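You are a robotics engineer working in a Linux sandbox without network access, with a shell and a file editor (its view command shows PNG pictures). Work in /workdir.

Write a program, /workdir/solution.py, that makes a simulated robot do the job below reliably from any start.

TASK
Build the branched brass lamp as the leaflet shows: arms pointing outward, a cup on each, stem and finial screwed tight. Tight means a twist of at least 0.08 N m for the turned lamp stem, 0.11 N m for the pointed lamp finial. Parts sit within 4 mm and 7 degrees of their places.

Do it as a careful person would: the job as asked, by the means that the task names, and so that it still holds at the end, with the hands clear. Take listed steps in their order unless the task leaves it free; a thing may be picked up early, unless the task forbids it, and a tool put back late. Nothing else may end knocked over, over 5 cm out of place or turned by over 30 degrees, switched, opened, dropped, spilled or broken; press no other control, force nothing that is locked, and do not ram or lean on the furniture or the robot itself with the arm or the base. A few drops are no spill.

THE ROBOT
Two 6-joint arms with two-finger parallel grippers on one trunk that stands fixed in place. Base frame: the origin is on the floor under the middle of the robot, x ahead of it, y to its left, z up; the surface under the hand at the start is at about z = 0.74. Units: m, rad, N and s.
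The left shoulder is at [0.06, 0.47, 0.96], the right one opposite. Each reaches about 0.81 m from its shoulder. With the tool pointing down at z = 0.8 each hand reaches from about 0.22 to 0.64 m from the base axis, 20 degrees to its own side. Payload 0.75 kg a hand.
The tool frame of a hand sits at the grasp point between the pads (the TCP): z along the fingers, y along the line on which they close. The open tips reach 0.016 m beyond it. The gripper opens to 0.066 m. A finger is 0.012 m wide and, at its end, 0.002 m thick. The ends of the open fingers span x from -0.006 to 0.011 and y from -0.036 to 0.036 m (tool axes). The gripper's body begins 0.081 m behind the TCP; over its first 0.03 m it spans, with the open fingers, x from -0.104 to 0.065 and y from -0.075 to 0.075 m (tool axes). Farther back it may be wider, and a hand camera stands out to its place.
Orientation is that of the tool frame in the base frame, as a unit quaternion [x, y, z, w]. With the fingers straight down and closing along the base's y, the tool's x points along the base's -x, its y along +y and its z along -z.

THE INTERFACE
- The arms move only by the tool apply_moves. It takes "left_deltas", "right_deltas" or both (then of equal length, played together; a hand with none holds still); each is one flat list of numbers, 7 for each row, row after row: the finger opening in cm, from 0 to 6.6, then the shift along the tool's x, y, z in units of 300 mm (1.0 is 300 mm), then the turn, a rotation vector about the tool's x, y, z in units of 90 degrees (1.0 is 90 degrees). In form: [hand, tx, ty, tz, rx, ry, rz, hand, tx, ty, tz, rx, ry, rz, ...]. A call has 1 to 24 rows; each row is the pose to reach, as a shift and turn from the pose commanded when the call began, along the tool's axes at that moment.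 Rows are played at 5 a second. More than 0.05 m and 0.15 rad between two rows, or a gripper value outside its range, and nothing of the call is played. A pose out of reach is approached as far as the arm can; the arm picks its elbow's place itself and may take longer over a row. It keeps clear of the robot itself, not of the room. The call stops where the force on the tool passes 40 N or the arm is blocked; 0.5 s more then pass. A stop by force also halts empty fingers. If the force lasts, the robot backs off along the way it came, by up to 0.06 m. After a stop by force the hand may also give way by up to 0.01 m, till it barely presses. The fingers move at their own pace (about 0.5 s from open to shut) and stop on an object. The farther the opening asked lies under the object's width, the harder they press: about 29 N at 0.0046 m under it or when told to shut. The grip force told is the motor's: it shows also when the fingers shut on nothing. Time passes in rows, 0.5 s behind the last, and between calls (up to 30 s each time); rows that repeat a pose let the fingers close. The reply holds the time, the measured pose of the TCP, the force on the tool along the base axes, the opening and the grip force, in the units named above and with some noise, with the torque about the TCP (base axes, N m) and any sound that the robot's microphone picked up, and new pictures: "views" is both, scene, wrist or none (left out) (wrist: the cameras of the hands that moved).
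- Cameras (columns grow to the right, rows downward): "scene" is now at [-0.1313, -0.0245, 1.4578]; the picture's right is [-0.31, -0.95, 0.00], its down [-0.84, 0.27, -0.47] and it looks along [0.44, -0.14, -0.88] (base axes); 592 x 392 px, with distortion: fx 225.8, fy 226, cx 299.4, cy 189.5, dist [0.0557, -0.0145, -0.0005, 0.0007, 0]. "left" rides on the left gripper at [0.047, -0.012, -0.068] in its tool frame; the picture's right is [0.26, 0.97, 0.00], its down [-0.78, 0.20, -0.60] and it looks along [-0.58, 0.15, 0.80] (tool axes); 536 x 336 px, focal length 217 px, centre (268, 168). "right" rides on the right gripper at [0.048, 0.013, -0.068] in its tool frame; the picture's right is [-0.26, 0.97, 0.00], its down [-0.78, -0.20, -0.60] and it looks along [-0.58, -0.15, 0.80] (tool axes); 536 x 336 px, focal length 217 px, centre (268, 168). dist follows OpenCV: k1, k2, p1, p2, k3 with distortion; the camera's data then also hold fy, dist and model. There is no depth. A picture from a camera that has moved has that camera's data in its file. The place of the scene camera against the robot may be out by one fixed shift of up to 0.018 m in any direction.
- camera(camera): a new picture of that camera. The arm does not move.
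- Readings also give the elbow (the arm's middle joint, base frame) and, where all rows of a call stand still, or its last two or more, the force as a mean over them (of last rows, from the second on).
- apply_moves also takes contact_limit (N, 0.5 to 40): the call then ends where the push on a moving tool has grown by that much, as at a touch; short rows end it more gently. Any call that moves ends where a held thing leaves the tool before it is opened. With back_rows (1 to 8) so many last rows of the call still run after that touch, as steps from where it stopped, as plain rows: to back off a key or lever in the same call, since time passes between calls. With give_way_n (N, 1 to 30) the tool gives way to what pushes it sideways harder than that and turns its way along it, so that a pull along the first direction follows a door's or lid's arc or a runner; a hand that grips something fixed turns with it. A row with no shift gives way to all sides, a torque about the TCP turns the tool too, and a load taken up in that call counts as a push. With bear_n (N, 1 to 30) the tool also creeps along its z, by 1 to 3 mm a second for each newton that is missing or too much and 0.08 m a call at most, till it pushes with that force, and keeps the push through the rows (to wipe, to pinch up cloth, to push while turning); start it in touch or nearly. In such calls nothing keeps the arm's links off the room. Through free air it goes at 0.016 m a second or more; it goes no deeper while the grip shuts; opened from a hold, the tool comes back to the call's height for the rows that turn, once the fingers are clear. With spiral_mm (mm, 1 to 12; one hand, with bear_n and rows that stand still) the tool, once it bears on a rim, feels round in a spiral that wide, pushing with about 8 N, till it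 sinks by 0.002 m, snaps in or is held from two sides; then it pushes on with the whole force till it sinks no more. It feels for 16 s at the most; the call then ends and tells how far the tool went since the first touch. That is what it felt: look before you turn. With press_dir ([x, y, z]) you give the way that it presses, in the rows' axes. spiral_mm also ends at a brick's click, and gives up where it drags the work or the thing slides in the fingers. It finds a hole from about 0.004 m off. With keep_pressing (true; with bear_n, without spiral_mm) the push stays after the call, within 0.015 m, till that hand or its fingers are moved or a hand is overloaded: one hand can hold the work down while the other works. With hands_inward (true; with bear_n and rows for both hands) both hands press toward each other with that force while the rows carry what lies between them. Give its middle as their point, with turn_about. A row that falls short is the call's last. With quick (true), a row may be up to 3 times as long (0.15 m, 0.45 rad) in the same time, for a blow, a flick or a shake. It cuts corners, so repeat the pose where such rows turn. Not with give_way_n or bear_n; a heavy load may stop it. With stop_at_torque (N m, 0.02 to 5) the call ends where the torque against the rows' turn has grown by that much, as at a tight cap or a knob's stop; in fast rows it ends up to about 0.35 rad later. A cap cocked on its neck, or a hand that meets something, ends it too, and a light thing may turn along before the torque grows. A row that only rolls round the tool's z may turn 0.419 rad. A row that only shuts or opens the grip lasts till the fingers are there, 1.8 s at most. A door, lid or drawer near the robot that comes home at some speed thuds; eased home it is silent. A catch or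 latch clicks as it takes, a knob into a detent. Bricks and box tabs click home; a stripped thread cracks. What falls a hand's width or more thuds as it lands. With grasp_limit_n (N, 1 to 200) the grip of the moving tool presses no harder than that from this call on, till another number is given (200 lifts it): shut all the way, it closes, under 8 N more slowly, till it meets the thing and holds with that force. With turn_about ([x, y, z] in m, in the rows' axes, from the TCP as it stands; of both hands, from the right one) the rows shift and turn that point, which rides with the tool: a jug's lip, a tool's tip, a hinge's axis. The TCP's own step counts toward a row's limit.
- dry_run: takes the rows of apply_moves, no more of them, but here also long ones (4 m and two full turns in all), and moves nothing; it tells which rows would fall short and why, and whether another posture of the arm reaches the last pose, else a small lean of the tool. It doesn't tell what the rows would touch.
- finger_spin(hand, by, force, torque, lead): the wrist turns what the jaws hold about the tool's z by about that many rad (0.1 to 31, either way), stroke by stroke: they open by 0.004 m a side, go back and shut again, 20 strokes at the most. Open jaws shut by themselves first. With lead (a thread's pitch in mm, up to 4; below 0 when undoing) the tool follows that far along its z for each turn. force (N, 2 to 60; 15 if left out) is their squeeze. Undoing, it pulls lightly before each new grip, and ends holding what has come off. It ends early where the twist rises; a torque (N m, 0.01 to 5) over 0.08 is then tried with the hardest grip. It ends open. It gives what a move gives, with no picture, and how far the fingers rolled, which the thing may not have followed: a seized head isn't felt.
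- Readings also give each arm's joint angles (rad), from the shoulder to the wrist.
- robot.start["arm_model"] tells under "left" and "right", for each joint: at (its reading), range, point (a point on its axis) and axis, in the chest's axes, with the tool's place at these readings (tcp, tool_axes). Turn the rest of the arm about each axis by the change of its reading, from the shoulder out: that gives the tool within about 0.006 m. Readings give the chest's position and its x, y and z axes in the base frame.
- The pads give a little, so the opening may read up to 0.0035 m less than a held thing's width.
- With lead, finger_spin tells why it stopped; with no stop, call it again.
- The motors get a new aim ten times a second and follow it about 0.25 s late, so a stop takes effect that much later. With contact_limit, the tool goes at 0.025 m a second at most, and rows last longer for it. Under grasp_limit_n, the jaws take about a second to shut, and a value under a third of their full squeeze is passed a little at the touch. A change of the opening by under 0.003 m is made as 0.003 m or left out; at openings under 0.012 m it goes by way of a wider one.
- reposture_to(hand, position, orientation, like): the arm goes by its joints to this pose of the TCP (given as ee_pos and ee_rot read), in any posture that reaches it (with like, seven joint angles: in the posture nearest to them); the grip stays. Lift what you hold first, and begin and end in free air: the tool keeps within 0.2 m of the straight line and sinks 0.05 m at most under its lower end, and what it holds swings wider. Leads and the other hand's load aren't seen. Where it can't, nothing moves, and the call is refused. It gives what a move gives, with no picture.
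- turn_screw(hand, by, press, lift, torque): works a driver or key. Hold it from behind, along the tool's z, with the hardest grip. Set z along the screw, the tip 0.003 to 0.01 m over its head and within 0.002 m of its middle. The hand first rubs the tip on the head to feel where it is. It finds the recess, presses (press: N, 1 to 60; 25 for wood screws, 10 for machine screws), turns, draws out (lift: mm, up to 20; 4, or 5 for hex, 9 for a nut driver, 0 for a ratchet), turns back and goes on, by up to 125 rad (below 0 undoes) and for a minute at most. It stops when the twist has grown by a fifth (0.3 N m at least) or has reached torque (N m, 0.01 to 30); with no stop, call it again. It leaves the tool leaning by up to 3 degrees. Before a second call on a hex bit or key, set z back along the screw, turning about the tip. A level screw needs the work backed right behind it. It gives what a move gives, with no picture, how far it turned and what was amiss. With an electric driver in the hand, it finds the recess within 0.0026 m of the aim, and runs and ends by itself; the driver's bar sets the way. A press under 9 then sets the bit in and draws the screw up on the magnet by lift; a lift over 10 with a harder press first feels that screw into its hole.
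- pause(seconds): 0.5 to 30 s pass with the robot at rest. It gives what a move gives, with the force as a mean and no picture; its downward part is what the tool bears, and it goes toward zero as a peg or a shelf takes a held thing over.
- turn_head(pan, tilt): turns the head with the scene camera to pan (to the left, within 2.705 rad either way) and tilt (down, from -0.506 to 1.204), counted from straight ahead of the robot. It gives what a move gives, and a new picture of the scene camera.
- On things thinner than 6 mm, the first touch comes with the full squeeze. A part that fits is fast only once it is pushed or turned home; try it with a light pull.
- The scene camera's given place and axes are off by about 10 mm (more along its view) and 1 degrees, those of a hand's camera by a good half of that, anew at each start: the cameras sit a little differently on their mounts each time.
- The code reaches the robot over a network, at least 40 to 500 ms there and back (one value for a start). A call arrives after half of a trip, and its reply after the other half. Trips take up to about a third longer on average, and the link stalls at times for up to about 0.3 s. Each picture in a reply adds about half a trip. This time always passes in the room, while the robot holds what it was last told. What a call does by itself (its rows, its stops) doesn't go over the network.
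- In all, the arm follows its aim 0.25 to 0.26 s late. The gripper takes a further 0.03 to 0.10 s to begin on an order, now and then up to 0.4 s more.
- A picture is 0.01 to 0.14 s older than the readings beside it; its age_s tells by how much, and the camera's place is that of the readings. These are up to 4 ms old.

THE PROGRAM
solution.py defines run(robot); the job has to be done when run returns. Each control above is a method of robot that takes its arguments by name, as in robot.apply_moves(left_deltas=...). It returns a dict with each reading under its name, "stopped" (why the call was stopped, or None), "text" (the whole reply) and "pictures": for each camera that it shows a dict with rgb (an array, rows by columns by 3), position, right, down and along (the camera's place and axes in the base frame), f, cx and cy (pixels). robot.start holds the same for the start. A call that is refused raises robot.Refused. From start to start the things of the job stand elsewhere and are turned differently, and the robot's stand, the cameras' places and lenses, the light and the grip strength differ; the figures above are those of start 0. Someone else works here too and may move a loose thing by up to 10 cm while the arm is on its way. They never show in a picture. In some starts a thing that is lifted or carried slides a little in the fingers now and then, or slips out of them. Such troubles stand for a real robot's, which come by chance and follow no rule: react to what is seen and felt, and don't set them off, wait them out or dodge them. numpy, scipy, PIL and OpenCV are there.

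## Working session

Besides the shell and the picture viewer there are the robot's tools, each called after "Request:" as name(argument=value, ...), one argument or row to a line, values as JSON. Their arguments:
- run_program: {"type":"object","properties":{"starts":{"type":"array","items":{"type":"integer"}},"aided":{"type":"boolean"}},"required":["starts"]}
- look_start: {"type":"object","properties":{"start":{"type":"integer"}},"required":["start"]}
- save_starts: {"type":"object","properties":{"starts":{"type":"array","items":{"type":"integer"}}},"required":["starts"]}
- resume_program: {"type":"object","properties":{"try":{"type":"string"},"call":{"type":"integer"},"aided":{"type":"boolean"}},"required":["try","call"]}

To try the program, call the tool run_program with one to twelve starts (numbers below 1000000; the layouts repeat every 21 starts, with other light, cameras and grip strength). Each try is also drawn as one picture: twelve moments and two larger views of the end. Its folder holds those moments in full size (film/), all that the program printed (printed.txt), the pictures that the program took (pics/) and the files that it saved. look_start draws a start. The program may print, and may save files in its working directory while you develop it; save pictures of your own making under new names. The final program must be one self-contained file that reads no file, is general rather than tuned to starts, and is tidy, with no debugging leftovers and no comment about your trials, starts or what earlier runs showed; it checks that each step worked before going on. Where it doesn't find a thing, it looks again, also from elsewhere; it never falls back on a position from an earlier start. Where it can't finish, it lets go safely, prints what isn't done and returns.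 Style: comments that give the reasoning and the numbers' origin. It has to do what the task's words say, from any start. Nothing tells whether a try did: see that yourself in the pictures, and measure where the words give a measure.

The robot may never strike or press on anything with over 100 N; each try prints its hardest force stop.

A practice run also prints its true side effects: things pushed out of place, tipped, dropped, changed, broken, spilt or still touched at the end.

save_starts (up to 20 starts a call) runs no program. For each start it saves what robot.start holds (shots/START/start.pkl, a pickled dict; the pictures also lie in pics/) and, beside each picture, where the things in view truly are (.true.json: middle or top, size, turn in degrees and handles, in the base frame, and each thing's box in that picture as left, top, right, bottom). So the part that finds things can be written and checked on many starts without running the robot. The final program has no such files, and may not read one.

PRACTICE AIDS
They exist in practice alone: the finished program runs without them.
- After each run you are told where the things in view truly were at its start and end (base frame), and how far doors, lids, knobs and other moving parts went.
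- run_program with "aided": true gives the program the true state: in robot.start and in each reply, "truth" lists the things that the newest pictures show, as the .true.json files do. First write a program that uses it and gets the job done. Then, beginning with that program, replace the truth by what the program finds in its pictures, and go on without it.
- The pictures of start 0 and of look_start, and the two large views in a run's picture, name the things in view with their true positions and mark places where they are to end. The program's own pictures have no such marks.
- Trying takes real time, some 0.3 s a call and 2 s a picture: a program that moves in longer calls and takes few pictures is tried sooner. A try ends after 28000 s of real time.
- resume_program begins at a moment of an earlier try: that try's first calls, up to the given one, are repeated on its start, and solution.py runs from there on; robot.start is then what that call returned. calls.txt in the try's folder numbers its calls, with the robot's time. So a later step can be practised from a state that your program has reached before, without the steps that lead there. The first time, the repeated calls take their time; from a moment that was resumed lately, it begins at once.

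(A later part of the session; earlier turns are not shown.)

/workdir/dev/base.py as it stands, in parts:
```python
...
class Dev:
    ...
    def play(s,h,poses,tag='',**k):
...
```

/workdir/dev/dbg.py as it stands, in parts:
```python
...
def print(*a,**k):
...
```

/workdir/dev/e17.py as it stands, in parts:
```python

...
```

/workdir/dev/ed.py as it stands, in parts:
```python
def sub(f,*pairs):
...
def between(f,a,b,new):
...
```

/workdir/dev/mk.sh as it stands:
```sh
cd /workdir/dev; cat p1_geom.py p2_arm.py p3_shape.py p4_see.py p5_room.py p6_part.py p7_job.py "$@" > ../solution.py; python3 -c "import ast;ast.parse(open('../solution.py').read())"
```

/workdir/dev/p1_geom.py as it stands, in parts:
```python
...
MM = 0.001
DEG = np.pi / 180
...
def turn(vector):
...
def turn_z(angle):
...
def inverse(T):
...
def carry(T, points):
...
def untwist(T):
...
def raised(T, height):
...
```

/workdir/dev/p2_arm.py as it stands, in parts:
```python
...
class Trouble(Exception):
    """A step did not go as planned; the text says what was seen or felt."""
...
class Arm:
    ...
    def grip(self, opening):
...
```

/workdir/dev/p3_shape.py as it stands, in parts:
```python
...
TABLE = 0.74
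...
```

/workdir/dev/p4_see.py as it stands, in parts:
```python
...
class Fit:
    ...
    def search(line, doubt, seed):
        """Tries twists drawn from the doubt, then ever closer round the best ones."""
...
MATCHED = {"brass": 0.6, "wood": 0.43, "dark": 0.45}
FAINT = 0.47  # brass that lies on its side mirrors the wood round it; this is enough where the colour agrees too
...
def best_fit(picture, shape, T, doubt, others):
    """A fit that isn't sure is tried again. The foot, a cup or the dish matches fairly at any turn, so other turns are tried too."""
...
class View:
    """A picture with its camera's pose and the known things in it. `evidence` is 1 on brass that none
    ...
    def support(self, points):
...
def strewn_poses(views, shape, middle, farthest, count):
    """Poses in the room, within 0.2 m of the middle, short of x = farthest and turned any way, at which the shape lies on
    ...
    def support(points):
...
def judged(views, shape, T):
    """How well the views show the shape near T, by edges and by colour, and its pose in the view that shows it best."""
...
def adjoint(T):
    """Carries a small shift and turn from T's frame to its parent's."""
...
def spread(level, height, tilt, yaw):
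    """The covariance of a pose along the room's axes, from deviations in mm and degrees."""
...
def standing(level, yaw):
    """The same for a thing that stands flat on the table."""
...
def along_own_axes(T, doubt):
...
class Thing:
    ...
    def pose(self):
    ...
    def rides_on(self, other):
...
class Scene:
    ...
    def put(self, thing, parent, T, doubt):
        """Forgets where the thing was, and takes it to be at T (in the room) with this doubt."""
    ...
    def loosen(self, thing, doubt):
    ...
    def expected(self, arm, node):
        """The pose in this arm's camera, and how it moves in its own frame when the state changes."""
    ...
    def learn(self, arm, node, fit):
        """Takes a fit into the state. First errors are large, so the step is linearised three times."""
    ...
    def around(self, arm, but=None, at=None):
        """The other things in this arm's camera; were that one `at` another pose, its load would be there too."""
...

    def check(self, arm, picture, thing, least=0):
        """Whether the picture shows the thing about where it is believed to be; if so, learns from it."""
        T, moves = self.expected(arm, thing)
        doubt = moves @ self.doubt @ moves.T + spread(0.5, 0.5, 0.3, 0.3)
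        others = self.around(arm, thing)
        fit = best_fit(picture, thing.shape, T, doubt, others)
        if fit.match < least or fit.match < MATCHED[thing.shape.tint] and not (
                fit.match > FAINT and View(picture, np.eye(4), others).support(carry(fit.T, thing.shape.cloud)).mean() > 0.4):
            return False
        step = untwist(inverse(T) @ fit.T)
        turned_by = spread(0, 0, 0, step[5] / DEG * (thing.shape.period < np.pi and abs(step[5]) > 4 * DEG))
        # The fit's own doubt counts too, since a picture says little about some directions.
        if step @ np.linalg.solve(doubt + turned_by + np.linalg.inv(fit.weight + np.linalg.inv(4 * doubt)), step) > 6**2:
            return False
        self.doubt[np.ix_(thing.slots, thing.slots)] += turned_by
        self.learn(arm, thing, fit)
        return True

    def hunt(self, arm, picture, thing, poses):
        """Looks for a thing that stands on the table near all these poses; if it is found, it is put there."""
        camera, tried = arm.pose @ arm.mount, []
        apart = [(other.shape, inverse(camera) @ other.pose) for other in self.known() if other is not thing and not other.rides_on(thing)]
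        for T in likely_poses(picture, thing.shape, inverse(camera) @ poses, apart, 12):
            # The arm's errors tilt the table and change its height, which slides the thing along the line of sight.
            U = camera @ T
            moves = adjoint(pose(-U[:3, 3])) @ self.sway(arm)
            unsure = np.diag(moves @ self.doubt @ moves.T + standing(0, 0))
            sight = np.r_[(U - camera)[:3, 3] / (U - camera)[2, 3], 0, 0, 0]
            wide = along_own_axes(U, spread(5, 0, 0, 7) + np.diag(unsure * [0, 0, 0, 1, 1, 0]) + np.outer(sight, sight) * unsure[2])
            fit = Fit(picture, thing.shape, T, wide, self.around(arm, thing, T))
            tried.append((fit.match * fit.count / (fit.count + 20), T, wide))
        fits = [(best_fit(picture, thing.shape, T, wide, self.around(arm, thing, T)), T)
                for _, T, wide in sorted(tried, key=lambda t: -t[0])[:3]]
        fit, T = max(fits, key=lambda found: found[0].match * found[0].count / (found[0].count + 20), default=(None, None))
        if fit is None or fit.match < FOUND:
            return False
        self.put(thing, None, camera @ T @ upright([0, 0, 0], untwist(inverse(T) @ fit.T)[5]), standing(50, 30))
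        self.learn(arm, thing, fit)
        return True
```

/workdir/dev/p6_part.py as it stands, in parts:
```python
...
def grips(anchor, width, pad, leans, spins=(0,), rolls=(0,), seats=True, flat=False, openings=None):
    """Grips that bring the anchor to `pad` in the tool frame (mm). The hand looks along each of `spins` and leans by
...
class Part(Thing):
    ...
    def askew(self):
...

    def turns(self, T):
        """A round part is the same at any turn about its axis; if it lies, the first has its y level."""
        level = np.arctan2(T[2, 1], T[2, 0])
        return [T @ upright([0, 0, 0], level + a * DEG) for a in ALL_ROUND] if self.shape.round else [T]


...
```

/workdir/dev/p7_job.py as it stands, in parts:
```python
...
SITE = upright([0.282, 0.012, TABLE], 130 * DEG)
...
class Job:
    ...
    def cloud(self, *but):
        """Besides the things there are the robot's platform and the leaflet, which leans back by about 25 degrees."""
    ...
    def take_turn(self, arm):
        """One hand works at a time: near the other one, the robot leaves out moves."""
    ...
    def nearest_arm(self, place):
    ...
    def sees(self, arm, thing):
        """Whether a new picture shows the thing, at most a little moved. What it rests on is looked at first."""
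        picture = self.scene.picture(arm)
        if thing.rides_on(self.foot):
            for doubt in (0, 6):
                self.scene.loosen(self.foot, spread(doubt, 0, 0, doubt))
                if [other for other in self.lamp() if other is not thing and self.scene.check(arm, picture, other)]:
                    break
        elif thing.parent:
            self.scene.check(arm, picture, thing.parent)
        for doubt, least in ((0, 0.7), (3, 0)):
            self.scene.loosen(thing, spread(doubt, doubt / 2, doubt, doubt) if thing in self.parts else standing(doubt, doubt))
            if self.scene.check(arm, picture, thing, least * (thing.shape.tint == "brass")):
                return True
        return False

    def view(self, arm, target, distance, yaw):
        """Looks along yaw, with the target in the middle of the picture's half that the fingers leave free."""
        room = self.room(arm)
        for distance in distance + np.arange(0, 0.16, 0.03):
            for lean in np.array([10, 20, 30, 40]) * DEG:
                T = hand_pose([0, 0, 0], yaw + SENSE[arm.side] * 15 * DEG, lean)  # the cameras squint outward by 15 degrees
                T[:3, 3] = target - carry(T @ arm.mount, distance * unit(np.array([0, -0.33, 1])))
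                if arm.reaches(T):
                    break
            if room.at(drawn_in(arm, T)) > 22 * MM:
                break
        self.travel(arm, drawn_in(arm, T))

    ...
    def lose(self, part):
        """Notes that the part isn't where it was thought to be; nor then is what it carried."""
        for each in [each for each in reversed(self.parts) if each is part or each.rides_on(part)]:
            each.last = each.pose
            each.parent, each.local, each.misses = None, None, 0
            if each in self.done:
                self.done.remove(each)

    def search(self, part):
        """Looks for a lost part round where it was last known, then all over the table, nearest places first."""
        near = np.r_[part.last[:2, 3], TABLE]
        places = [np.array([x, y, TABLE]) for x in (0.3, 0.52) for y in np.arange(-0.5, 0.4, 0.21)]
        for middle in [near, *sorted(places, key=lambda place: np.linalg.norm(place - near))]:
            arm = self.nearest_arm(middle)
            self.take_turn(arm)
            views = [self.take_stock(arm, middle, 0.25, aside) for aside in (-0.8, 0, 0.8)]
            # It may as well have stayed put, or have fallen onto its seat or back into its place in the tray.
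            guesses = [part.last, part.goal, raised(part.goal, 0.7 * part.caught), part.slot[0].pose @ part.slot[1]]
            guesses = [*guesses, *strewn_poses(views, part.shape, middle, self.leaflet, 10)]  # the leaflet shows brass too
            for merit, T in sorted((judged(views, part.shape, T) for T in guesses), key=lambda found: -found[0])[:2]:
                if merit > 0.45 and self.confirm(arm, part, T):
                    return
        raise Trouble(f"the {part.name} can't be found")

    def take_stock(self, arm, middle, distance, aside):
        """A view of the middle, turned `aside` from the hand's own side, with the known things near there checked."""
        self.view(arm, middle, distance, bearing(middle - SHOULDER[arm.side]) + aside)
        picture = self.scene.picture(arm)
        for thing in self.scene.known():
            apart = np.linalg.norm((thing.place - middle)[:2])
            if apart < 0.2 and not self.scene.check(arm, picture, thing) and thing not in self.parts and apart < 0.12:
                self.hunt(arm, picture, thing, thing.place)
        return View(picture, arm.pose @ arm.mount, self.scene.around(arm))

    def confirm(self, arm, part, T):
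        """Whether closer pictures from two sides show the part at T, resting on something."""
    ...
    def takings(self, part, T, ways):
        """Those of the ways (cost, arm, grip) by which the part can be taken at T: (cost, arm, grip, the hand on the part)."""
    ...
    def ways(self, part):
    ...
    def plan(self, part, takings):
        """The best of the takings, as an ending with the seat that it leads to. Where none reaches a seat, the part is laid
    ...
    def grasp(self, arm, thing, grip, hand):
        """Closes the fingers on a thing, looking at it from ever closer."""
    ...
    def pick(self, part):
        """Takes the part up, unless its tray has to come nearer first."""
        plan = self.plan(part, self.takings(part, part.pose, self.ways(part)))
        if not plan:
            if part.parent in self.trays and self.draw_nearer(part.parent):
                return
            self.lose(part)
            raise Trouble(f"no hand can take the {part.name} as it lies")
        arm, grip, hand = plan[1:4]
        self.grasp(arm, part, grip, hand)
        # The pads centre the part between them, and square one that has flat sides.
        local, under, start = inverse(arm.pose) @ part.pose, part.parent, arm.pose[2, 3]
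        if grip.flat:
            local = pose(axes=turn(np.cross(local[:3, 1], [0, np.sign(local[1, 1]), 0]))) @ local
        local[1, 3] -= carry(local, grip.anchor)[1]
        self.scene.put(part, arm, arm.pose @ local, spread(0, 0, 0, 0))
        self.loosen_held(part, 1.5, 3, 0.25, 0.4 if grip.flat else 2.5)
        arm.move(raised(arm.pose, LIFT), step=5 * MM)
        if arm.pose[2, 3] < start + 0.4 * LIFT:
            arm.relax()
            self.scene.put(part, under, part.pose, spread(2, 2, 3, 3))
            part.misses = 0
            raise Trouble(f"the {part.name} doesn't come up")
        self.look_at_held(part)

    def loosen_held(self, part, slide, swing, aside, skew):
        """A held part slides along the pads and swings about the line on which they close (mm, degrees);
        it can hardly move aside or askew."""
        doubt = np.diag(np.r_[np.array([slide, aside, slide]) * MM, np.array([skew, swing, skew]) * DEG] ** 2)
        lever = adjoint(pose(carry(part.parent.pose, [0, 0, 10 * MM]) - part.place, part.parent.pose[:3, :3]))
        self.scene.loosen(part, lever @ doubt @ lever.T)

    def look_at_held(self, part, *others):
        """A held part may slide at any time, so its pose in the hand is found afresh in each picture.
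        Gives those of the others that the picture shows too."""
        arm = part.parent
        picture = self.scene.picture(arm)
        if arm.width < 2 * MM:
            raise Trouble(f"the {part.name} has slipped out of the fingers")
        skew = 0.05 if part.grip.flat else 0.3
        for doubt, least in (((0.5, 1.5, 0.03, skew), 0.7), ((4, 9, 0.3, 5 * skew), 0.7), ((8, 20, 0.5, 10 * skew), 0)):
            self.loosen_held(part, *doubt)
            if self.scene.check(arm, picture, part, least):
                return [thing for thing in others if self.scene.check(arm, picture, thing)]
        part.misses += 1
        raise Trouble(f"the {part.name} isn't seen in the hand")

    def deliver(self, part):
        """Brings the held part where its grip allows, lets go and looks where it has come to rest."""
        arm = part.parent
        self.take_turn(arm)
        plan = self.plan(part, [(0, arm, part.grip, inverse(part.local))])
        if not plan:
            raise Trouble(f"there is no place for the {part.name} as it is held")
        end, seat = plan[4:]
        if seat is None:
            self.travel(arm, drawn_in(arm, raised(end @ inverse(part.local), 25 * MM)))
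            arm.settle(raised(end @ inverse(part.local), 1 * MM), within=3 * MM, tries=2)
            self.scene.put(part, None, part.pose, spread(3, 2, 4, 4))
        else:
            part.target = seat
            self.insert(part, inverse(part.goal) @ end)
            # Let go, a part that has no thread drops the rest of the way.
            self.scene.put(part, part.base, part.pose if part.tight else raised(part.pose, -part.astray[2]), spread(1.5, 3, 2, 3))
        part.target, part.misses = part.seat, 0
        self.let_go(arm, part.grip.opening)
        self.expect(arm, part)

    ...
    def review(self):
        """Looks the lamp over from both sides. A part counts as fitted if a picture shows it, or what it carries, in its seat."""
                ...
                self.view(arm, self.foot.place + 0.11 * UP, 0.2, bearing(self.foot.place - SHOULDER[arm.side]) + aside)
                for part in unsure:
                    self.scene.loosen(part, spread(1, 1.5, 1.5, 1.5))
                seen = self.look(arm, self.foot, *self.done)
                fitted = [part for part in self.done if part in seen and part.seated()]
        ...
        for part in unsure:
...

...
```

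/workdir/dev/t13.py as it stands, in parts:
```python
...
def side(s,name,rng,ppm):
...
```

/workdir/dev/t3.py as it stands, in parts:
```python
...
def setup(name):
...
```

```bash
cd /workdir/dev; cat p3_shape.py; cat t3.py lib.py sv.py t9.py sum.sh
```

```text
# ----------------------------------------------------------------------------
# Shapes: stacks of rings. All sizes are in mm, measured in close pictures of the things.
# ----------------------------------------------------------------------------

def turned(profile, corners=40, at=(0, 0), phase=0.0):
    """Rings round an upright axis, one for each (radius, height) of the profile."""
    r, z = np.array(profile, float).T[:, :, None]
    a = phase + np.arange(corners) * 2 * np.pi / corners
    return np.stack([at[0] + r * np.cos(a), at[1] + r * np.sin(a), z + 0 * a], -1)


def squared(profile, at=(0, 0), phase=0.0):
    return turned(np.array(profile) * [2**0.5, 1], 4, at, phase + np.pi / 4)


def block(*levels):
    """One rectangular ring for each (x from, x to, y from, y to, height)."""
    return np.array([[(x0, y0, z), (x1, y0, z), (x1, y1, z), (x0, y1, z)] for x0, x1, y0, y1, z in levels], float)


class Shape:
    """A solid of stacked rings, each stack closed at both ends. `plain` stacks hide things but draw no edges.
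    `period` is the turn about z after which it looks the same (0: round); `tint` is its colour."""

    def __init__(self, *stacks, plain=(), period=2 * np.pi, tint="brass"):
        self.period, self.tint = period, tint
        self.round = period < 90 * DEG  # as good as round, for the job
        self.stacks = [rings * MM for rings in (*stacks, *plain)]
        faces, edges, sides = [], [], []
        for number, rings in enumerate(self.stacks):
            rings = np.array([rings[0] * 0 + rings[0].mean(0), *rings, rings[-1] * 0 + rings[-1].mean(0)])
            following = np.roll(rings, -1, 1)
            quads = np.stack([rings[:-1], following[:-1], following[1:], rings[1:]], 2)
            index = sum(map(len, faces)) + np.arange(quads[..., 0, 0].size).reshape(quads.shape[:2])
            faces.append(quads.reshape(-1, 4, 3))
            if number < len(stacks):
                edges += [quads[:, :, 1:3].reshape(-1, 2, 3), quads[1:, :, :2].reshape(-1, 2, 3)]
                sides += [np.c_[index.ravel(), np.roll(index, -1, 1).ravel()], np.c_[index[:-1].ravel(), index[1:].ravel()]]
        self.faces, self.edges, self.sides = map(np.concatenate, (faces, edges, sides))
        area = np.cross(self.faces[:, 2] - self.faces[:, 0], self.faces[:, 3] - self.faces[:, 1]) / 2
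        self.normals = unit(area)
        self.creased = self.normals[self.sides].prod(1).sum(1) < np.cos(50 * DEG)

        # Points spread evenly over the surface stand for the solid where clearances are judged.
        size = np.linalg.norm(area, axis=1)
        chance = np.random.default_rng(0)
        count = int(np.clip(size.sum() / (4 * MM) ** 2, 300, 3000))
        a, b, c, d = self.faces[chance.choice(len(size), count, p=size / size.sum())].transpose(1, 0, 2)
        u, v = chance.random((2, count, 1))
        self.cloud = (a + (b - a) * u) * (1 - v) + (d + (c - d) * u) * v
        self.marks = self.cloud[:1]  # a few of them, each as far as can be from those before
        while len(self.marks) < 48:
            self.marks = np.r_[self.marks, [self.cloud[cKDTree(self.marks).query(self.cloud)[0].argmax()]]]
        self.low, self.high = self.faces.min((0, 1)), self.faces.max((0, 1))
        self.middle = (self.low + self.high) / 2
        self.radius = np.linalg.norm(self.faces - self.middle, axis=2).max()

    def facing(self, eye):
        return ((eye - self.faces[:, 0]) * self.normals).sum(1) > 0

    def contour(self, eye, spacing):
        """Points `spacing` rad apart on the silhouette and on the creases that face the eye:
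        their places, the edges' directions, the ways out of the solid, and which are silhouette."""
        front = self.facing(eye)[self.sides]
        rim = front[:, 0] != front[:, 1]
        drawn = np.flatnonzero(rim | (self.creased & front.all(1)))
        a, b = self.edges[drawn].transpose(1, 0, 2)
        length = np.linalg.norm(unit(a - eye) - unit(b - eye), axis=1)
        end = np.cumsum(length)
        at = np.arange(spacing / 2, length.sum(), spacing)
        k = np.searchsorted(end, at)
        points = b[k] + (a - b)[k] * ((end[k] - at) / length[k])[:, None]
        return points, (b - a)[k], self.normals[self.sides[drawn[k]]].sum(1), rim[drawn[k]]

    def hides(self, eye, points):
        """Which points lie over 1.2 mm behind one of the faces."""
        rays, far = unit(points - eye), np.linalg.norm(points - eye, axis=1) - 1.2 * MM
        hidden = np.linalg.norm(np.cross(rays, self.middle - eye), axis=1) < self.radius
        if hidden.any():
            quads = self.faces[self.facing(eye)] - eye
            a, b, c = np.concatenate([quads[:, :3], quads[:, [0, 2, 3]]]).transpose(1, 0, 2)
            walls = np.cross(b, a), np.cross(c, b), np.cross(a, c)
            volume = (walls[0] * c).sum(1)
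            u, v, w = (rays[hidden] @ wall.T for wall in walls)
            inside = (u > 0) & (v > 0) & (w > 0) & (volume > 1e-14)
            hidden[hidden] = (inside & ((u + v + w) * far[hidden, None] > volume)).any(1)
        return hidden


TABLE = 0.74
TRAY_FLOOR = 5 * MM
SOCKET_RADIUS = 22 * MM
HUB_TOP = 76 * MM
PIN = np.array([64, 0, 20]) * MM  # where a cup sits on an arm
SHOULDER_HEIGHT = 67 * MM  # of the stem, where the dish sits
DISH_HEIGHT = 22 * MM


def foot_shape():
    sockets = [squared([(7.55, 52), (7.55, 75.8), (4.2, 75.8), (4.2, 56)], SOCKET_RADIUS / MM * heading(a), a)
               for a in np.arange(3) * 120 * DEG]
    return Shape(turned([(64, 0), (64, 5)], 60), turned([(14.5, 54), (14.5, 76)]),
                 turned([(3.85, 70), (3.85, 86), (2.85, 87)], 20), *sockets,
                 plain=[turned([(50, 4), (28, 24), (10, 42), (10, 55)], 20)], period=120 * DEG)


def arm_shape():
    """The origin is on the tenon's axis under the collar, and x points to the pin."""
    line = np.array([(-0.2, 4), (6, 11.75), (15, 14.15), (25, 11.65), (35, 3.95), (48, -0.45), (58.4, 2.15), (64.2, 9), (64, 14)])
    way = np.r_[0, np.cumsum(np.linalg.norm(np.diff(line, axis=0), axis=1))]
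    curve, at = CubicSpline(way, line), np.linspace(0, way[-1], 22)
    (x, z), (dx, dz) = curve(at).T, unit(curve(at, 1)).T
    section = np.array([(4.85, 4.15), (4.25, 4.75), (-4.25, 4.75), (-4.85, 4.15)])
    bar = np.stack([np.c_[x + out * dz, y + 0 * x, z - out * dx] for out, y in np.r_[section, -section]], 1)
    return Shape(bar, squared([(3, -19), (3.9, -18), (3.9, 0), (5.7, 0), (5.7, 8)]),
                 turned([(5, 12.5), (13, 17), (13, 20), (3.8, 20), (3.8, 29), (2.8, 30)], 32, (64, 0)))


def cup_shape():
    """The bowl has twelve flutes."""
    rings = turned([(13.2, 0), (13.3, 2.5), (9.7, 7.85), (10.8, 11.7), (21.3, 18.1), (24.4, 30), (22.6, 30), (20.5, 23),
                    (16, 17), (8, 13)], 24)
    rings[4:8, :, :2] *= 1 + 0.025 * (-1) ** np.arange(24)[:, None]
    return Shape(rings, period=30 * DEG)


def dish_shape():
    rings = turned([(12, 0), (34.9, 4.8), (40, 13.8), (38, 13.8), (34.2, 7.2), (10.7, 3.8), (10.7, 21.3), (10, 22),
                    (4.3, 22), (4.3, 8)], 60)
    spouts = np.exp(-(wrap(np.arange(60) * 5 * 2 * np.pi / 60) / 0.96) ** 2)
    rings[2:4, :, :2] *= 1 + 3 / 40 * spouts[:, None]
    return Shape(rings, period=72 * DEG)


def tray_shape(half_width, *rails):
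    """220 long, with a wall 4 thick and 12 high, and corners of radius 14."""
    a = np.add.outer(np.arange(4), np.linspace(0, 1, 5)).ravel() * np.pi / 2
    corners = np.repeat([(1, 1), (-1, 1), (-1, -1), (1, -1)], 5, 0) * [110 - 14, half_width - 14]
    rings = [np.c_[corners + (14 - inset) * np.c_[np.cos(a), np.sin(a)], z + 0 * a]
             for inset, z in ((0.5, 0), (0, 12), (3.8, 12), (4.3, 5))]
    rails = [block((x0, x1, -75, 75, 5), (x0, x1, -75, 75, top)) for x0, x1, top in rails]
    return Shape(np.array(rings), *rails, tint="wood")


def fingers_shape(width):
    """The two fingertips in the tool frame; farther back the fingers only hide things."""
    def both(*levels):
        half = width / MM / 2
        return [block(*[(x0, x1, *sorted([side * (half + y0), side * (half + y1)]), z) for x0, x1, y0, y1, z in levels])
                for side in (1, -1)]
    tips = both((-14.5, 16, 3.4, 16.9, -20), (-2.2, 7.8, 0, 1.8, 15.8))
    return Shape(*tips, plain=both((-30, 26, 6, 36, -62), (-27, 22, 4, 22, -40), (-14.5, 16, 3.4, 16.9, -20)), tint="dark")


FOOT, ARM, CUP, DISH = foot_shape(), arm_shape(), cup_shape(), dish_shape()
STEM = Shape(turned([(12.3, 0), (12.4, 3), (6.9, 18.1), (12.25, 25.9), (12.5, 40.6), (12.2, 44.7), (6.9, 51.6), (7.4, 58.4),
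                     (12.3, 64), (12.5, 67), (3.85, 67), (3.85, 99), (2.85, 100)]), period=0)
FINIAL = Shape(turned([(11.3, 0), (11.3, 3.1), (6.1, 16.25), (11.3, 20.9), (11.5, 32.7), (5.9, 43), (0.9, 54)]), period=0)
ARM_TRAY = tray_shape(100, (-7, 15, 27), (46, 58, 22))
STEM_TRAY = tray_shape(85)
from ov import *
D=load('29:4'); rng=np.random.default_rng(int(sys.argv[3]) if len(sys.argv)>3 else 0)
def setup(name):
    j=Job(FakeRobot(D['start'])); S=j.scene; z=spread(0,0,0,0)
    S.put(j.foot,None,SITE@upright([0,0,0],-10*DEG*(name!='stem')),z)
    S.put(j.arm_tray,None,upright([.47,.22,TABLE],3*DEG),z); S.put(j.stem_tray,None,upright([rng.uniform(.485,.54),rng.uniform(-.42,-.23),TABLE],rng.normal()*.1),z)
    j.leaflet=.67; on=True
    for p in j.parts:
        if p.name==name: part=p; on=False; continue
        if on: S.put(p,p.base,p.goal,z); j.done.append(p)
        else: S.put(p,p.slot[0],p.slot[0].pose@p.slot[1],z)
    return j,part
name=sys.argv[1]; ok=0; N=int(sys.argv[2])
for it in range(N):
    j,part=setup(name); cloud=j.cloud(part); tray=part.slot[0]
    from scipy.spatial import cKDTree; tree=cKDTree(cloud)
    while True:
        a=(tray.pose@part.slot[1])[:2,3]; f=rng.random()**2; xy=a+(SITE[:2,3]-a)*f+rng.normal(size=2)*.04
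        R={'arm':turn([rng.choice([-1,1])*84*DEG,0,0]),'cup':turn([0,rng.choice([0,63,63,180])*DEG,0]),'dish':np.eye(3)}.get(name.rstrip(' 123'),turn([0,90*DEG,0]))
        R=turn_z(rng.uniform(0,7))@R; T=pose(np.r_[xy-R[:2]@part.shape.middle,TABLE-(part.shape.cloud@R[2]).min()],R); par=None
        for t in j.trays:
            if (abs(carry(inverse(t.pose),np.r_[xy,0]))<t.shape.high)[:2].all(): T=raised(T,5*MM); par=t
        P=carry(T,part.shape.cloud); P=P[P[:,2]>T[2,3]+(part.shape.cloud@R[2]).min()+3.5*MM]
        if tree.query(P)[0].min()>3*MM and np.hypot(*(xy-SITE[:2,3]))>.085 and xy[0]>.23: break
    j.scene.put(part,par,T,spread(0,0,0,0)); txt=f"{xy*1e3//1} tilt{np.degrees(np.arccos(R[2,2])):.0f} {'tray' if par else ''}:"; t=time.time()
    for k in range(5):
        r=j.plan(part,j.takings(part,part.pose,j.ways(part)))
        if not r:
            if part.parent in j.trays:
                tr=part.parent; way=np.array([0.41,-SENSE[j.trays[tr].side]*0.3,TABLE])-tr.place
                if np.linalg.norm(way)>.03: j.scene.put(tr,None,pose(unit(way)*.06)@tr.pose,spread(0,0,0,0)); txt+=' draw'; continue
            txt+=' NONE'; break
        c,arm,g,hand,end,seat=r; ln=lambda H:round(np.arccos(min(1,-H[2,2]))/DEG)
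        txt+=f" {arm.side[0]} c{c:.0f} g{part.grips.index(g)} {ln(part.pose@hand)}/{ln(end@hand)}>{'T' if seat is None else 'S' if seat is part.seat else 'spare'}"
        j.scene.put(part,None,end,spread(0,0,0,0))
        if seat is part.seat: ok+=1; break
    print(txt,f'{time.time()-t:.1f}s')
print(name,ok,'of',N)
import pickle,sys,time,glob,json
from mont import mont
exec(''.join(open(f'/workdir/dev/{p}.py').read() for p in('p1_geom','p2_arm','p3_shape','p4_see','p5_room','p6_part','p7_job')))
np.set_printoptions(precision=2,suppress=True,linewidth=170)
def draw(picture,items,size=None,pad=12,mask=True,scale=1.0):
    im=np.clip(picture.soft[...,::-1],0,255).astype(np.uint8); uv=[];col=[]
    for k,(shape,T) in enumerate(items):
        o=Outline(picture,shape,T,[it for j,it in enumerate(items) if j!=k]); uv.append(o.pixels); col+=[(255,255,0) if r else (255,0,128) for r in o.rim]
    uv=np.concatenate(uv); lo=np.zeros(2,int)
    if mask: im[(cv2.dilate(picture.free.astype(np.uint8),np.ones((3,3)))>0)&~picture.free]=(0,255,0)
    if size and len(uv):
        lo=np.maximum(uv.min(0).astype(int)-pad,0); hi=uv.max(0).astype(int)+pad; im=im[lo[1]:hi[1],lo[0]:hi[0]]; scale=size/max(im.shape[:2])
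    im=cv2.resize(np.ascontiguousarray(im),None,fx=scale,fy=scale,interpolation=cv2.INTER_CUBIC)
    for p,c in zip(uv,col):
        q=np.rint((p-lo+0.5)*scale-0.5).astype(int); cv2.circle(im,(q[0],q[1]),1 if scale>1.3 else 0,c,-1)
    return im
def grid(xs,ys,yaws,rest):
    x,y,a=[g.ravel() for g in np.meshgrid(xs,ys,yaws)]
    T=np.tile(np.eye(4),(len(x),1,1)); T[:,0,3],T[:,1,3]=x,y; T[:,0,0]=T[:,1,1]=np.cos(a); T[:,1,0]=np.sin(a); T[:,0,1]=-np.sin(a)
    return T@rest
class FakeRobot:
    def __init__(s,start): s.start=start
from ov import *
np.set_printoptions(precision=2,suppress=True,linewidth=170)
def views_of(D,idx,skip=()):
    V=[]
    for i in idx:
        pic,p=picture_of(D,i); back=inverse(p['cam'])
        V.append(View(pic,p['cam'],[(SH[n.rstrip(' 123')],back@T) for n,T in p['known'].items() if n not in skip]))
    return V
def triples(run):
    """stock-view triples: (part, picture numbers)"""
    r,s=run.split(':'); out=[]; part=None; cur=[]
    for l in open(f'/workdir/runs/{int(r):03d}_start{s}/dbg.txt'):
        w=l.split()
        if l.startswith('=='):
            cur=[]
            if w[2]=='search': part=' '.join(w[3:-1])
            elif w[2]=='confirm': cur=None; left=3
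            else: part=None
        elif l.startswith('#') and w[1].startswith('pic') and part:
            if cur is None:
                left-=1
                if left==0: cur=[]
                continue
            cur.append(int(w[1][3:]))
            if len(cur)==3: out.append((part,cur)); cur=[]
    return out
if __name__=='__main__':
    D=load('35:4'); V=views_of(D,(79,80,81))
    best=[]
    for yaw in (-20,-16,-12):
      for y in (.080,.084):
        T=upright([0,0,0],yaw*DEG)@pose(axes=turn([0,16*DEG,0])); T[:3,3]=np.array([.300,y,.755])-carry(T,ARM.middle)
        best.append(judged(V,ARM,T))
    m,T=max(best,key=lambda b:b[0]); m,T=judged(V,ARM,T); print(m,carry(T,ARM.middle),[round(v.support(carry(T,ARM.cloud)).mean(),2) for v in V],[round(v.fit(ARM,T).match,2) for v in V])
    for U in strewn_poses(V,ARM,np.array([.35,.1,.74]),.62,6): print(carry(U,ARM.middle),[round(v.support(carry(U,ARM.cloud)).mean(),2) for v in V])
    ims=[]
    for v in V:
        e=np.dstack([np.clip(v.evidence*127+128,0,255).astype(np.uint8)]*3); px=v.picture.project(carry(v.back@T,ARM.cloud)); c=px.mean(0).astype(int)
        e=cv2.resize(e,None,fx=3,fy=3)
        for q in px[:100]: cv2.circle(e,tuple((q*3+1).astype(int)),1,(0,0,255),-1)
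        ims.append(e[max(c[1]*3-160,0):c[1]*3+160,max(c[0]*3-200,0):c[0]*3+200])
    mont(ims,'/workdir/view/a.png',3,1); print(triples('35:4')[:6])
from sv import *
for run in sys.argv[1].split(','):
  D=load(run)
  for part,idx in triples(run)[:int(sys.argv[2])]:
    V=views_of(D,idx); shape=SH[part.rstrip(' 123')]
    # middle: where the three lines of sight meet the table
    C=[inverse(v.back) for v in V]; d=[c[:3,:3]@np.array([0,-.33,1]) for c in C]; mid=np.mean([c[:3,3]+e*(TABLE-c[2,3])/e[2] for c,e in zip(C,d)],0)
    t=time.time(); R=[judged(V,shape,T) for T in strewn_poses(V,shape,mid,.62,10)]
    order=np.argsort([-r[0] for r in R])[:3]
    print(part,idx[0],mid[:2],f'{time.time()-t:.0f}s',*[f"| #{k} {R[k][0]:.2f} {(carry(R[k][1],shape.middle)*1e3).round().astype(int)} t{np.arccos(R[k][1][2,2])/DEG:.0f}" for k in order])
# sum.sh file from-pattern [to-pattern]: compact view
awk -v pat="$2" -v to="${3:-@@@}" 'on&&$0~to{exit} $0~pat{on=1} on' $1 | grep -v "NO m0.00" | sed 's/  */ /g; s/\[ /[/g; s/ \]/]/g' | awk '/^#[0-9]+ pic/{f=$0; sub(/.*F\[/,"",f); sub(/\].*/,"",f); gsub(/\.[0-9]/,"",f); printf "\n%s %s F%s", $1,$2,f; first=1; next} /^ (check|hunt)/{ if(first||$0~/ NO /){sub(/^ check/,""); sub(/ n[0-9]+ d\[[^]]*\]/,""); if($0~/SEAT/) sub(/ err\[[^]]*\]/,""); printf " |%s",$0}; first=0; next} {printf "\n%s",$0}' | cut -c1-130
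```

```bash
cd /workdir/dev; cat > t19.py <<'EOF'
exec(open('t3.py').read().split("name=sys.argv[1]")[0].replace("int(sys.argv[3]) if len(sys.argv)>3 else 0","1"))
from scipy.spatial import cKDTree
ok=0;N=int(sys.argv[1])
for it in range(N):
    j,part=setup('arm 3'); cloud=j.cloud(part); tree=cKDTree(cloud)
    while True:
        xy=np.array([.3,.083])+rng.normal(size=2)*.04*(it>0); yaw=-16*DEG if it==0 else rng.uniform(0,7)
        R=turn_z(yaw)@turn([0,16*DEG,0]); T=pose(np.r_[xy-R[:2]@part.shape.middle,TABLE-(part.shape.cloud@R[2]).min()],R)
        P=carry(T,part.shape.cloud)
        if it==0 or tree.query(P)[0].min()>1*MM and np.hypot(*(P[:,:2]-SITE[:2,3]).T).min()>.062 and xy[0]>.23: break
    j.scene.put(part,None,T,spread(0,0,0,0)); txt=f"{xy*1e3//1} yaw{yaw/DEG:.0f}:"; t=time.time()
    for k in range(5):
        tk=j.takings(part,part.pose,j.ways(part)); r=j.plan(part,tk)
        if not r: txt+=f' NONE of {len(tk)}'; break
        c,arm,g,hand,end,seat=r; ln=lambda H:round(np.arccos(min(1,-H[2,2]))/DEG)
        txt+=f" {arm.side[0]} c{c:.0f} g{part.grips.index(g)} {ln(part.pose@hand)}/{ln(end@hand)}>{'T' if seat is None else 'S' if seat is part.seat else 'spare'}"
        j.scene.put(part,None,end,spread(0,0,0,0))
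        if seat is part.seat: ok+=1; break
    print(txt,f'{time.time()-t:.1f}s')
print(ok,'of',N)
EOF
python3 t19.py 10
```

```text
[300.  83.] yaw-16: l c52 g26 25/20>S 0.3s
[314.  94.] yaw302: l c51 g26 25/20>S 0.3s
[280. 106.] yaw54: l c29 g0 16/0>S 0.3s
[308. 167.] yaw250: l c18 g0 16/0>S 0.2s
[306.  87.] yaw342: l c52 g26 25/20>S 0.3s
[279. 118.] yaw343: l c43 g8 31/15>S 0.4s
[234.  93.] yaw193: NONE of 0 0.5s
[310. 118.] yaw369: l c17 g0 16/0>S 0.3s
[252. 118.] yaw331: l c52 g26 25/20>S 0.3s
[318. 118.] yaw159: l c22 g0 16/0>S 0.3s
9 of 10
```

```bash
cd /workdir; sh dev/sum.sh runs/035_start7/dbg.txt "^#34[0-9] " "^#37[0-9] " | head -40
```

```text
#341 pic117 F-1, 0, 1 | arm tray ok m0.62 err[-7.5 -1.7 0.2] tilt 0
#344 pic118 F1, -0, -4 | cup 2 NO m0.63 | cup 2 NO m0.64
== #344 deliver cup 2 cpu54
 plan 1 -> left cost5 grip0 open66 lean 1/6 to seat [224.9 76.6 835.7] tilt2 cpu0.0
== #344 insert cup 2 cpu54
#346 pic119 F-1, 5, -0 | cup 2 NO m0.66 | cup 2 NO m0.66
#348 pic120 F0, -0, 1 | cup 2 ok m0.75 tilt 1 SEAT[1.3 0.1 26.8][0.9 -1.4]
#352 pic121 F0, -0, 1 | cup 2 ok m0.77 tilt 1 SEAT[-0.2 -0.2 12.8][-0.8 -0.3]
== #352 lower cup 2 cpu57
#354 pic122 F-0, 1, 1 | cup 2 NO m0.55 | cup 2 NO m0.57 | cup 2 NO m0.55
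Trouble: the cup 2 isn't seen in the hand
== #354 recover cpu58
== #355 deliver cup 2 cpu58
 plan 1 -> left cost6 grip0 open66 lean 6/7 to seat [225.2 76.5 835.] tilt3 cpu0.0
== #355 insert cup 2 cpu58
#357 pic123 F-1, 5, -0 | cup 2 NO m0.62 | cup 2 NO m0.61
#359 pic124 F0, 1, 0 | cup 2 NO m0.64 | cup 2 NO m0.60
#362 pic125 F0, 0, 1 | cup 2 NO m0.58 | cup 2 NO m0.58 | cup 2 NO m0.60
Trouble: the cup 2 isn't seen in the hand
== #362 recover cpu63
== #363 deliver cup 2 cpu63
 plan 1 -> left cost7 grip0 open66 lean 7/5 to table [290. 320. 740.] tilt0 cpu4.7
#368 pic126 F0, 0, -4 | cup 2 ok m0.81 err[-6.2 -3.8 -0.] tilt 0
== #368 pick cup 2 cpu68
 plan 24 -> left cost3 grip0 open66 lean 1/2 to seat [225.1 76.1 835.] tilt2 cpu0.1
```

```bash
cd /workdir/dev; cat ov.py; python3 ov.py 35:7 3 380 118 119 120 122 124 125
```

```text
from lib import *
# ov.py run cols size|0 idx...
def load(run):
    r,_,s=str(run).partition(":"); return pickle.load(open(glob.glob(f"/workdir/runs/{int(r):03d}_start{s or chr(42)}/dbg.pkl")[0],"rb"))
SH={'foot':FOOT,'stem':STEM,'dish':DISH,'finial':FINIAL,'arm':ARM,'cup':CUP,'arm tray':ARM_TRAY,'stem tray':STEM_TRAY}
def picture_of(D,i):
    p=D['pics'][i]; pic=Picture(D['log'][p['call']-1][2]['pictures'][p['side']]); pic.free=~pic.covered([(fingers_shape(p['width']),inverse(p['mount']))],4); return pic,p
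if __name__=='__main__':
    D=load(sys.argv[1]); size=float(sys.argv[3]); ims=[]; idx=[int(a) for a in sys.argv[4:]]
    for i in idx:
        pic,p=picture_of(D,i); items=list({n:(SH[n.rstrip(' 123')],T) for n,T,ok in p['items']}.values()) or [(fingers_shape(p['width']),inverse(p['mount']))]
        ims.append(draw(pic,items,size if size>10 else None,scale=size))
    mont(ims,'/workdir/view/a.png',int(sys.argv[2]),1,labels=[str(i) for i in idx])
```

View /workdir/view/a.png

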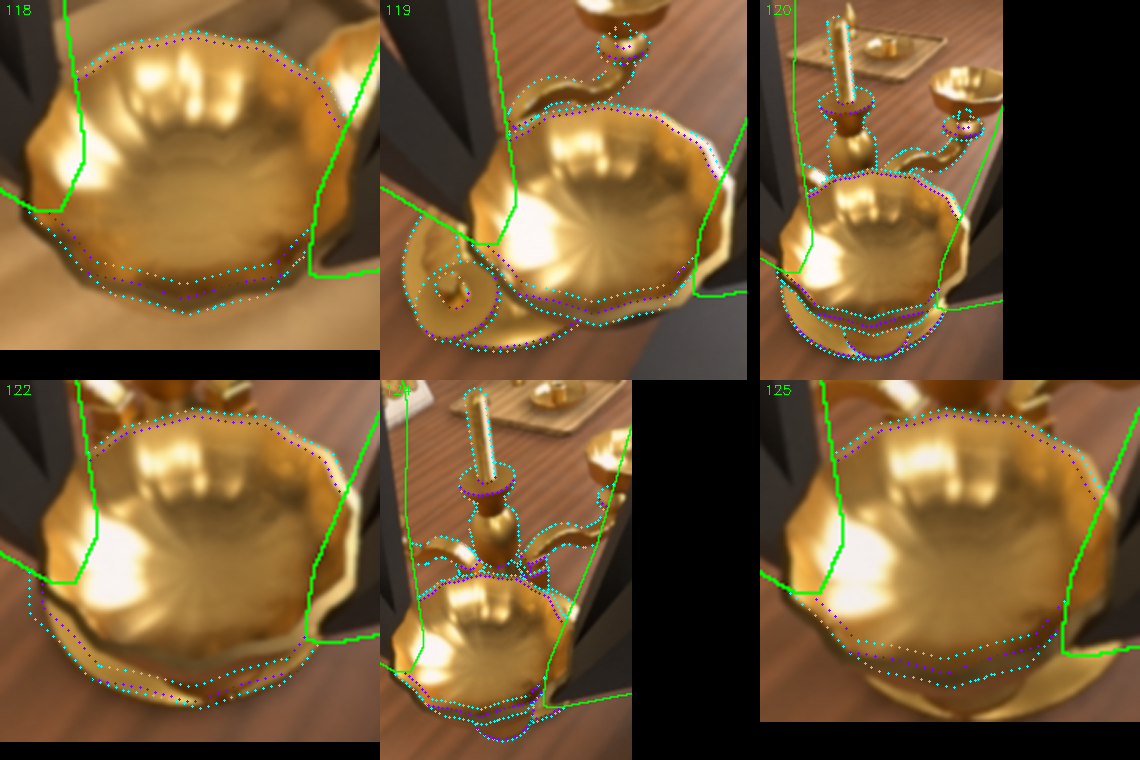

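```bash
cd /workdir/dev; cat ed.py; python3 - <<'EOF'
from ed import *
between('p4_see.py','    def check(self, arm, picture, thing, least=0):','    def hunt(self, arm, picture, thing, poses):','''    def check(self, arm, picture, thing, leeways=(np.zeros((6, 6)),)):
        """Whether the picture shows the thing about where it is believed to be; if so, learns from it.
        It may have moved: `leeways` are ever wider doubts about that, and a wider one has to give a better match."""
        T, moves = self.expected(arm, thing)
        others, found = self.around(arm, thing), []
        for k, leeway in enumerate(along_own_axes(thing.pose, leeway) for leeway in leeways):
            doubt = moves @ self.doubt @ moves.T + leeway + spread(0.5, 0.5, 0.3, 0.3)
            fit = best_fit(picture, thing.shape, T, doubt, others)
            if fit.match < MATCHED[thing.shape.tint] and not (fit.match > FAINT and View(
                    picture, np.eye(4), others * (thing.parent is not arm)).support(carry(fit.T, thing.shape.cloud)).mean() > 0.4):
                continue
            step = untwist(inverse(T) @ fit.T)
            turned_by = spread(0, 0, 0, step[5] / DEG * (thing.shape.period < np.pi and abs(step[5]) > 4 * DEG))
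            # The fit's own doubt counts too, since a picture says little about some directions.
            if step @ np.linalg.solve(doubt + turned_by + np.linalg.inv(fit.weight + np.linalg.inv(4 * doubt)), step) < 6**2:
                found.append((fit.match - 0.04 * k, fit, leeway + turned_by))
                if fit.match > 0.7 or thing.shape.tint != "brass":
                    break
        if found:
            _, fit, leeway = max(found, key=lambda each: each[0])
            self.doubt[np.ix_(thing.slots, thing.slots)] += leeway
            self.learn(arm, thing, fit)
        return bool(found)

''')
between('p7_job.py','''        for doubt, least in ((0, 0.7), (3, 0)):''','''    def view(self''','''        leeway = spread(3, 1.5, 3, 3) if thing in self.parts else standing(3, 3)
        return self.scene.check(arm, picture, thing, (0 * leeway, leeway))

''')
sub('p7_job.py','''        self.scene.put(part, arm, arm.pose @ local, spread(0, 0, 0, 0))
        self.loosen_held(part, 1.5, 3, 0.25, 0.4 if grip.flat else 2.5)
''','''        self.scene.put(part, arm, arm.pose @ local, spread(0, 0, 0, 0))
        self.scene.loosen(part, part.play(1.5, 3, 0.25, 0.4 if grip.flat else 2.5))
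''')
between('p7_job.py','    def loosen_held(','    def look_at_held(','')
between('p7_job.py','''        for doubt, least in (((0.5, 1.5''','''    def deliver(''','''        leeways = part.play(0.5, 1.5, 0.03, skew), part.play(4, 9, 0.3, 5 * skew), part.play(9, 22, 0.6, 11 * skew)
        if not self.scene.check(arm, picture, part, leeways):
            self.scene.loosen(part, leeways[1])
            part.misses += 1
            raise Trouble(f"the {part.name} isn't seen in the hand")
        return [thing for thing in others if self.scene.check(arm, picture, thing)]

''')
sub('p6_part.py','''    def turns(self, T):''','''    def play(self, slide, swing, aside, skew):
        """The doubt about a held part, which slides along the pads and swings about the line on which they close
        (mm, degrees); it can hardly move aside or askew."""
        doubt = np.diag(np.r_[np.array([slide, aside, slide]) * MM, np.array([skew, swing, skew]) * DEG] ** 2)
        lever = adjoint(pose(carry(self.parent.pose, [0, 0, 10 * MM]) - self.place, self.parent.pose[:3, :3]))
        return lever @ doubt @ lever.T

    def turns(self, T):''')
between('p7_job.py','    def search(self, part):','    def take_stock(','''    def search(self, part):
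        """Looks for a lost part round where it was last known, then all over the table, nearest places first."""
        near = np.r_[part.last[:2, 3], TABLE]
        places = [np.array([x, y, TABLE]) for x in (0.3, 0.52) for y in np.arange(-0.5, 0.4, 0.21)]
        for middle in [near, *sorted(places, key=lambda place: np.linalg.norm(place - near))]:
            arm, found = self.sightings(part, middle)
            spot = np.r_[carry(found[0][1], part.shape.middle)[:2], TABLE]
            if 0.4 < found[0][0] < 0.75 and np.linalg.norm(spot - middle) > 40 * MM:
                arm, found = self.sightings(part, spot)  # at the pictures' edge its place shows, but not how it lies
            if any(merit > 0.45 and self.confirm(arm, part, T) for merit, T in found[:2]):
                return
        raise Trouble(f"the {part.name} can't be found")

    def sightings(self, part, middle):
        """The hand that looked at this spot from three sides, and the part's likeliest poses with their merits, best first."""
        arm = self.nearest_arm(middle)
        self.take_turn(arm)
        views = [self.take_stock(arm, middle, 0.25, aside) for aside in (-0.8, 0, 0.8)]
        # It may as well have stayed put, or have fallen onto its seat or back into its place in the tray.
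        guesses = [part.last, part.slot[0].pose @ part.slot[1]]
        guesses += [part.goal, raised(part.goal, 0.7 * part.caught)] if part.base.known else []
        guesses += strewn_poses(views, part.shape, middle, self.leaflet, 10)  # the leaflet shows brass too
        return arm, sorted((judged(views, part.shape, T) for T in guesses), key=lambda found: -found[0])

''')
sub('p7_job.py','''        arm, grip, hand = plan[1:4]
        self.grasp(arm, part, grip, hand)
''','''        arm, grip, hand = plan[1:4]
        try:
            self.grasp(arm, part, grip, hand)
        except Trouble:
            self.lose(part)  # the fingers may have moved it, or it lies otherwise than it seemed to
            raise
''')
sub('p7_job.py','''if each is part or each.rides_on(part)]:
            each.last''','''if each.known and (each is part or each.rides_on(part))]:
            each.last''')
sub('p7_job.py','''        for part in unsure:
            if part.known:
                self.lose(part)''','''        for part in unsure:
            self.lose(part)''')
EOF
grep -n "loosen_held" p*.py dbg.py; sh mk.sh dbg.py e17.py
```

```text
def sub(f,*pairs):
    s=open(f).read()
    for a,b in zip(pairs[::2],pairs[1::2]):
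        assert s.count(a)==1,(f,s.count(a),a[:60])
        s=s.replace(a,b)
    open(f,'w').write(s)
def between(f,a,b,new):
    s=open(f).read(); i=s.index(a); j=s.index(b,i); open(f,'w').write(s[:i]+new+s[j:])
```

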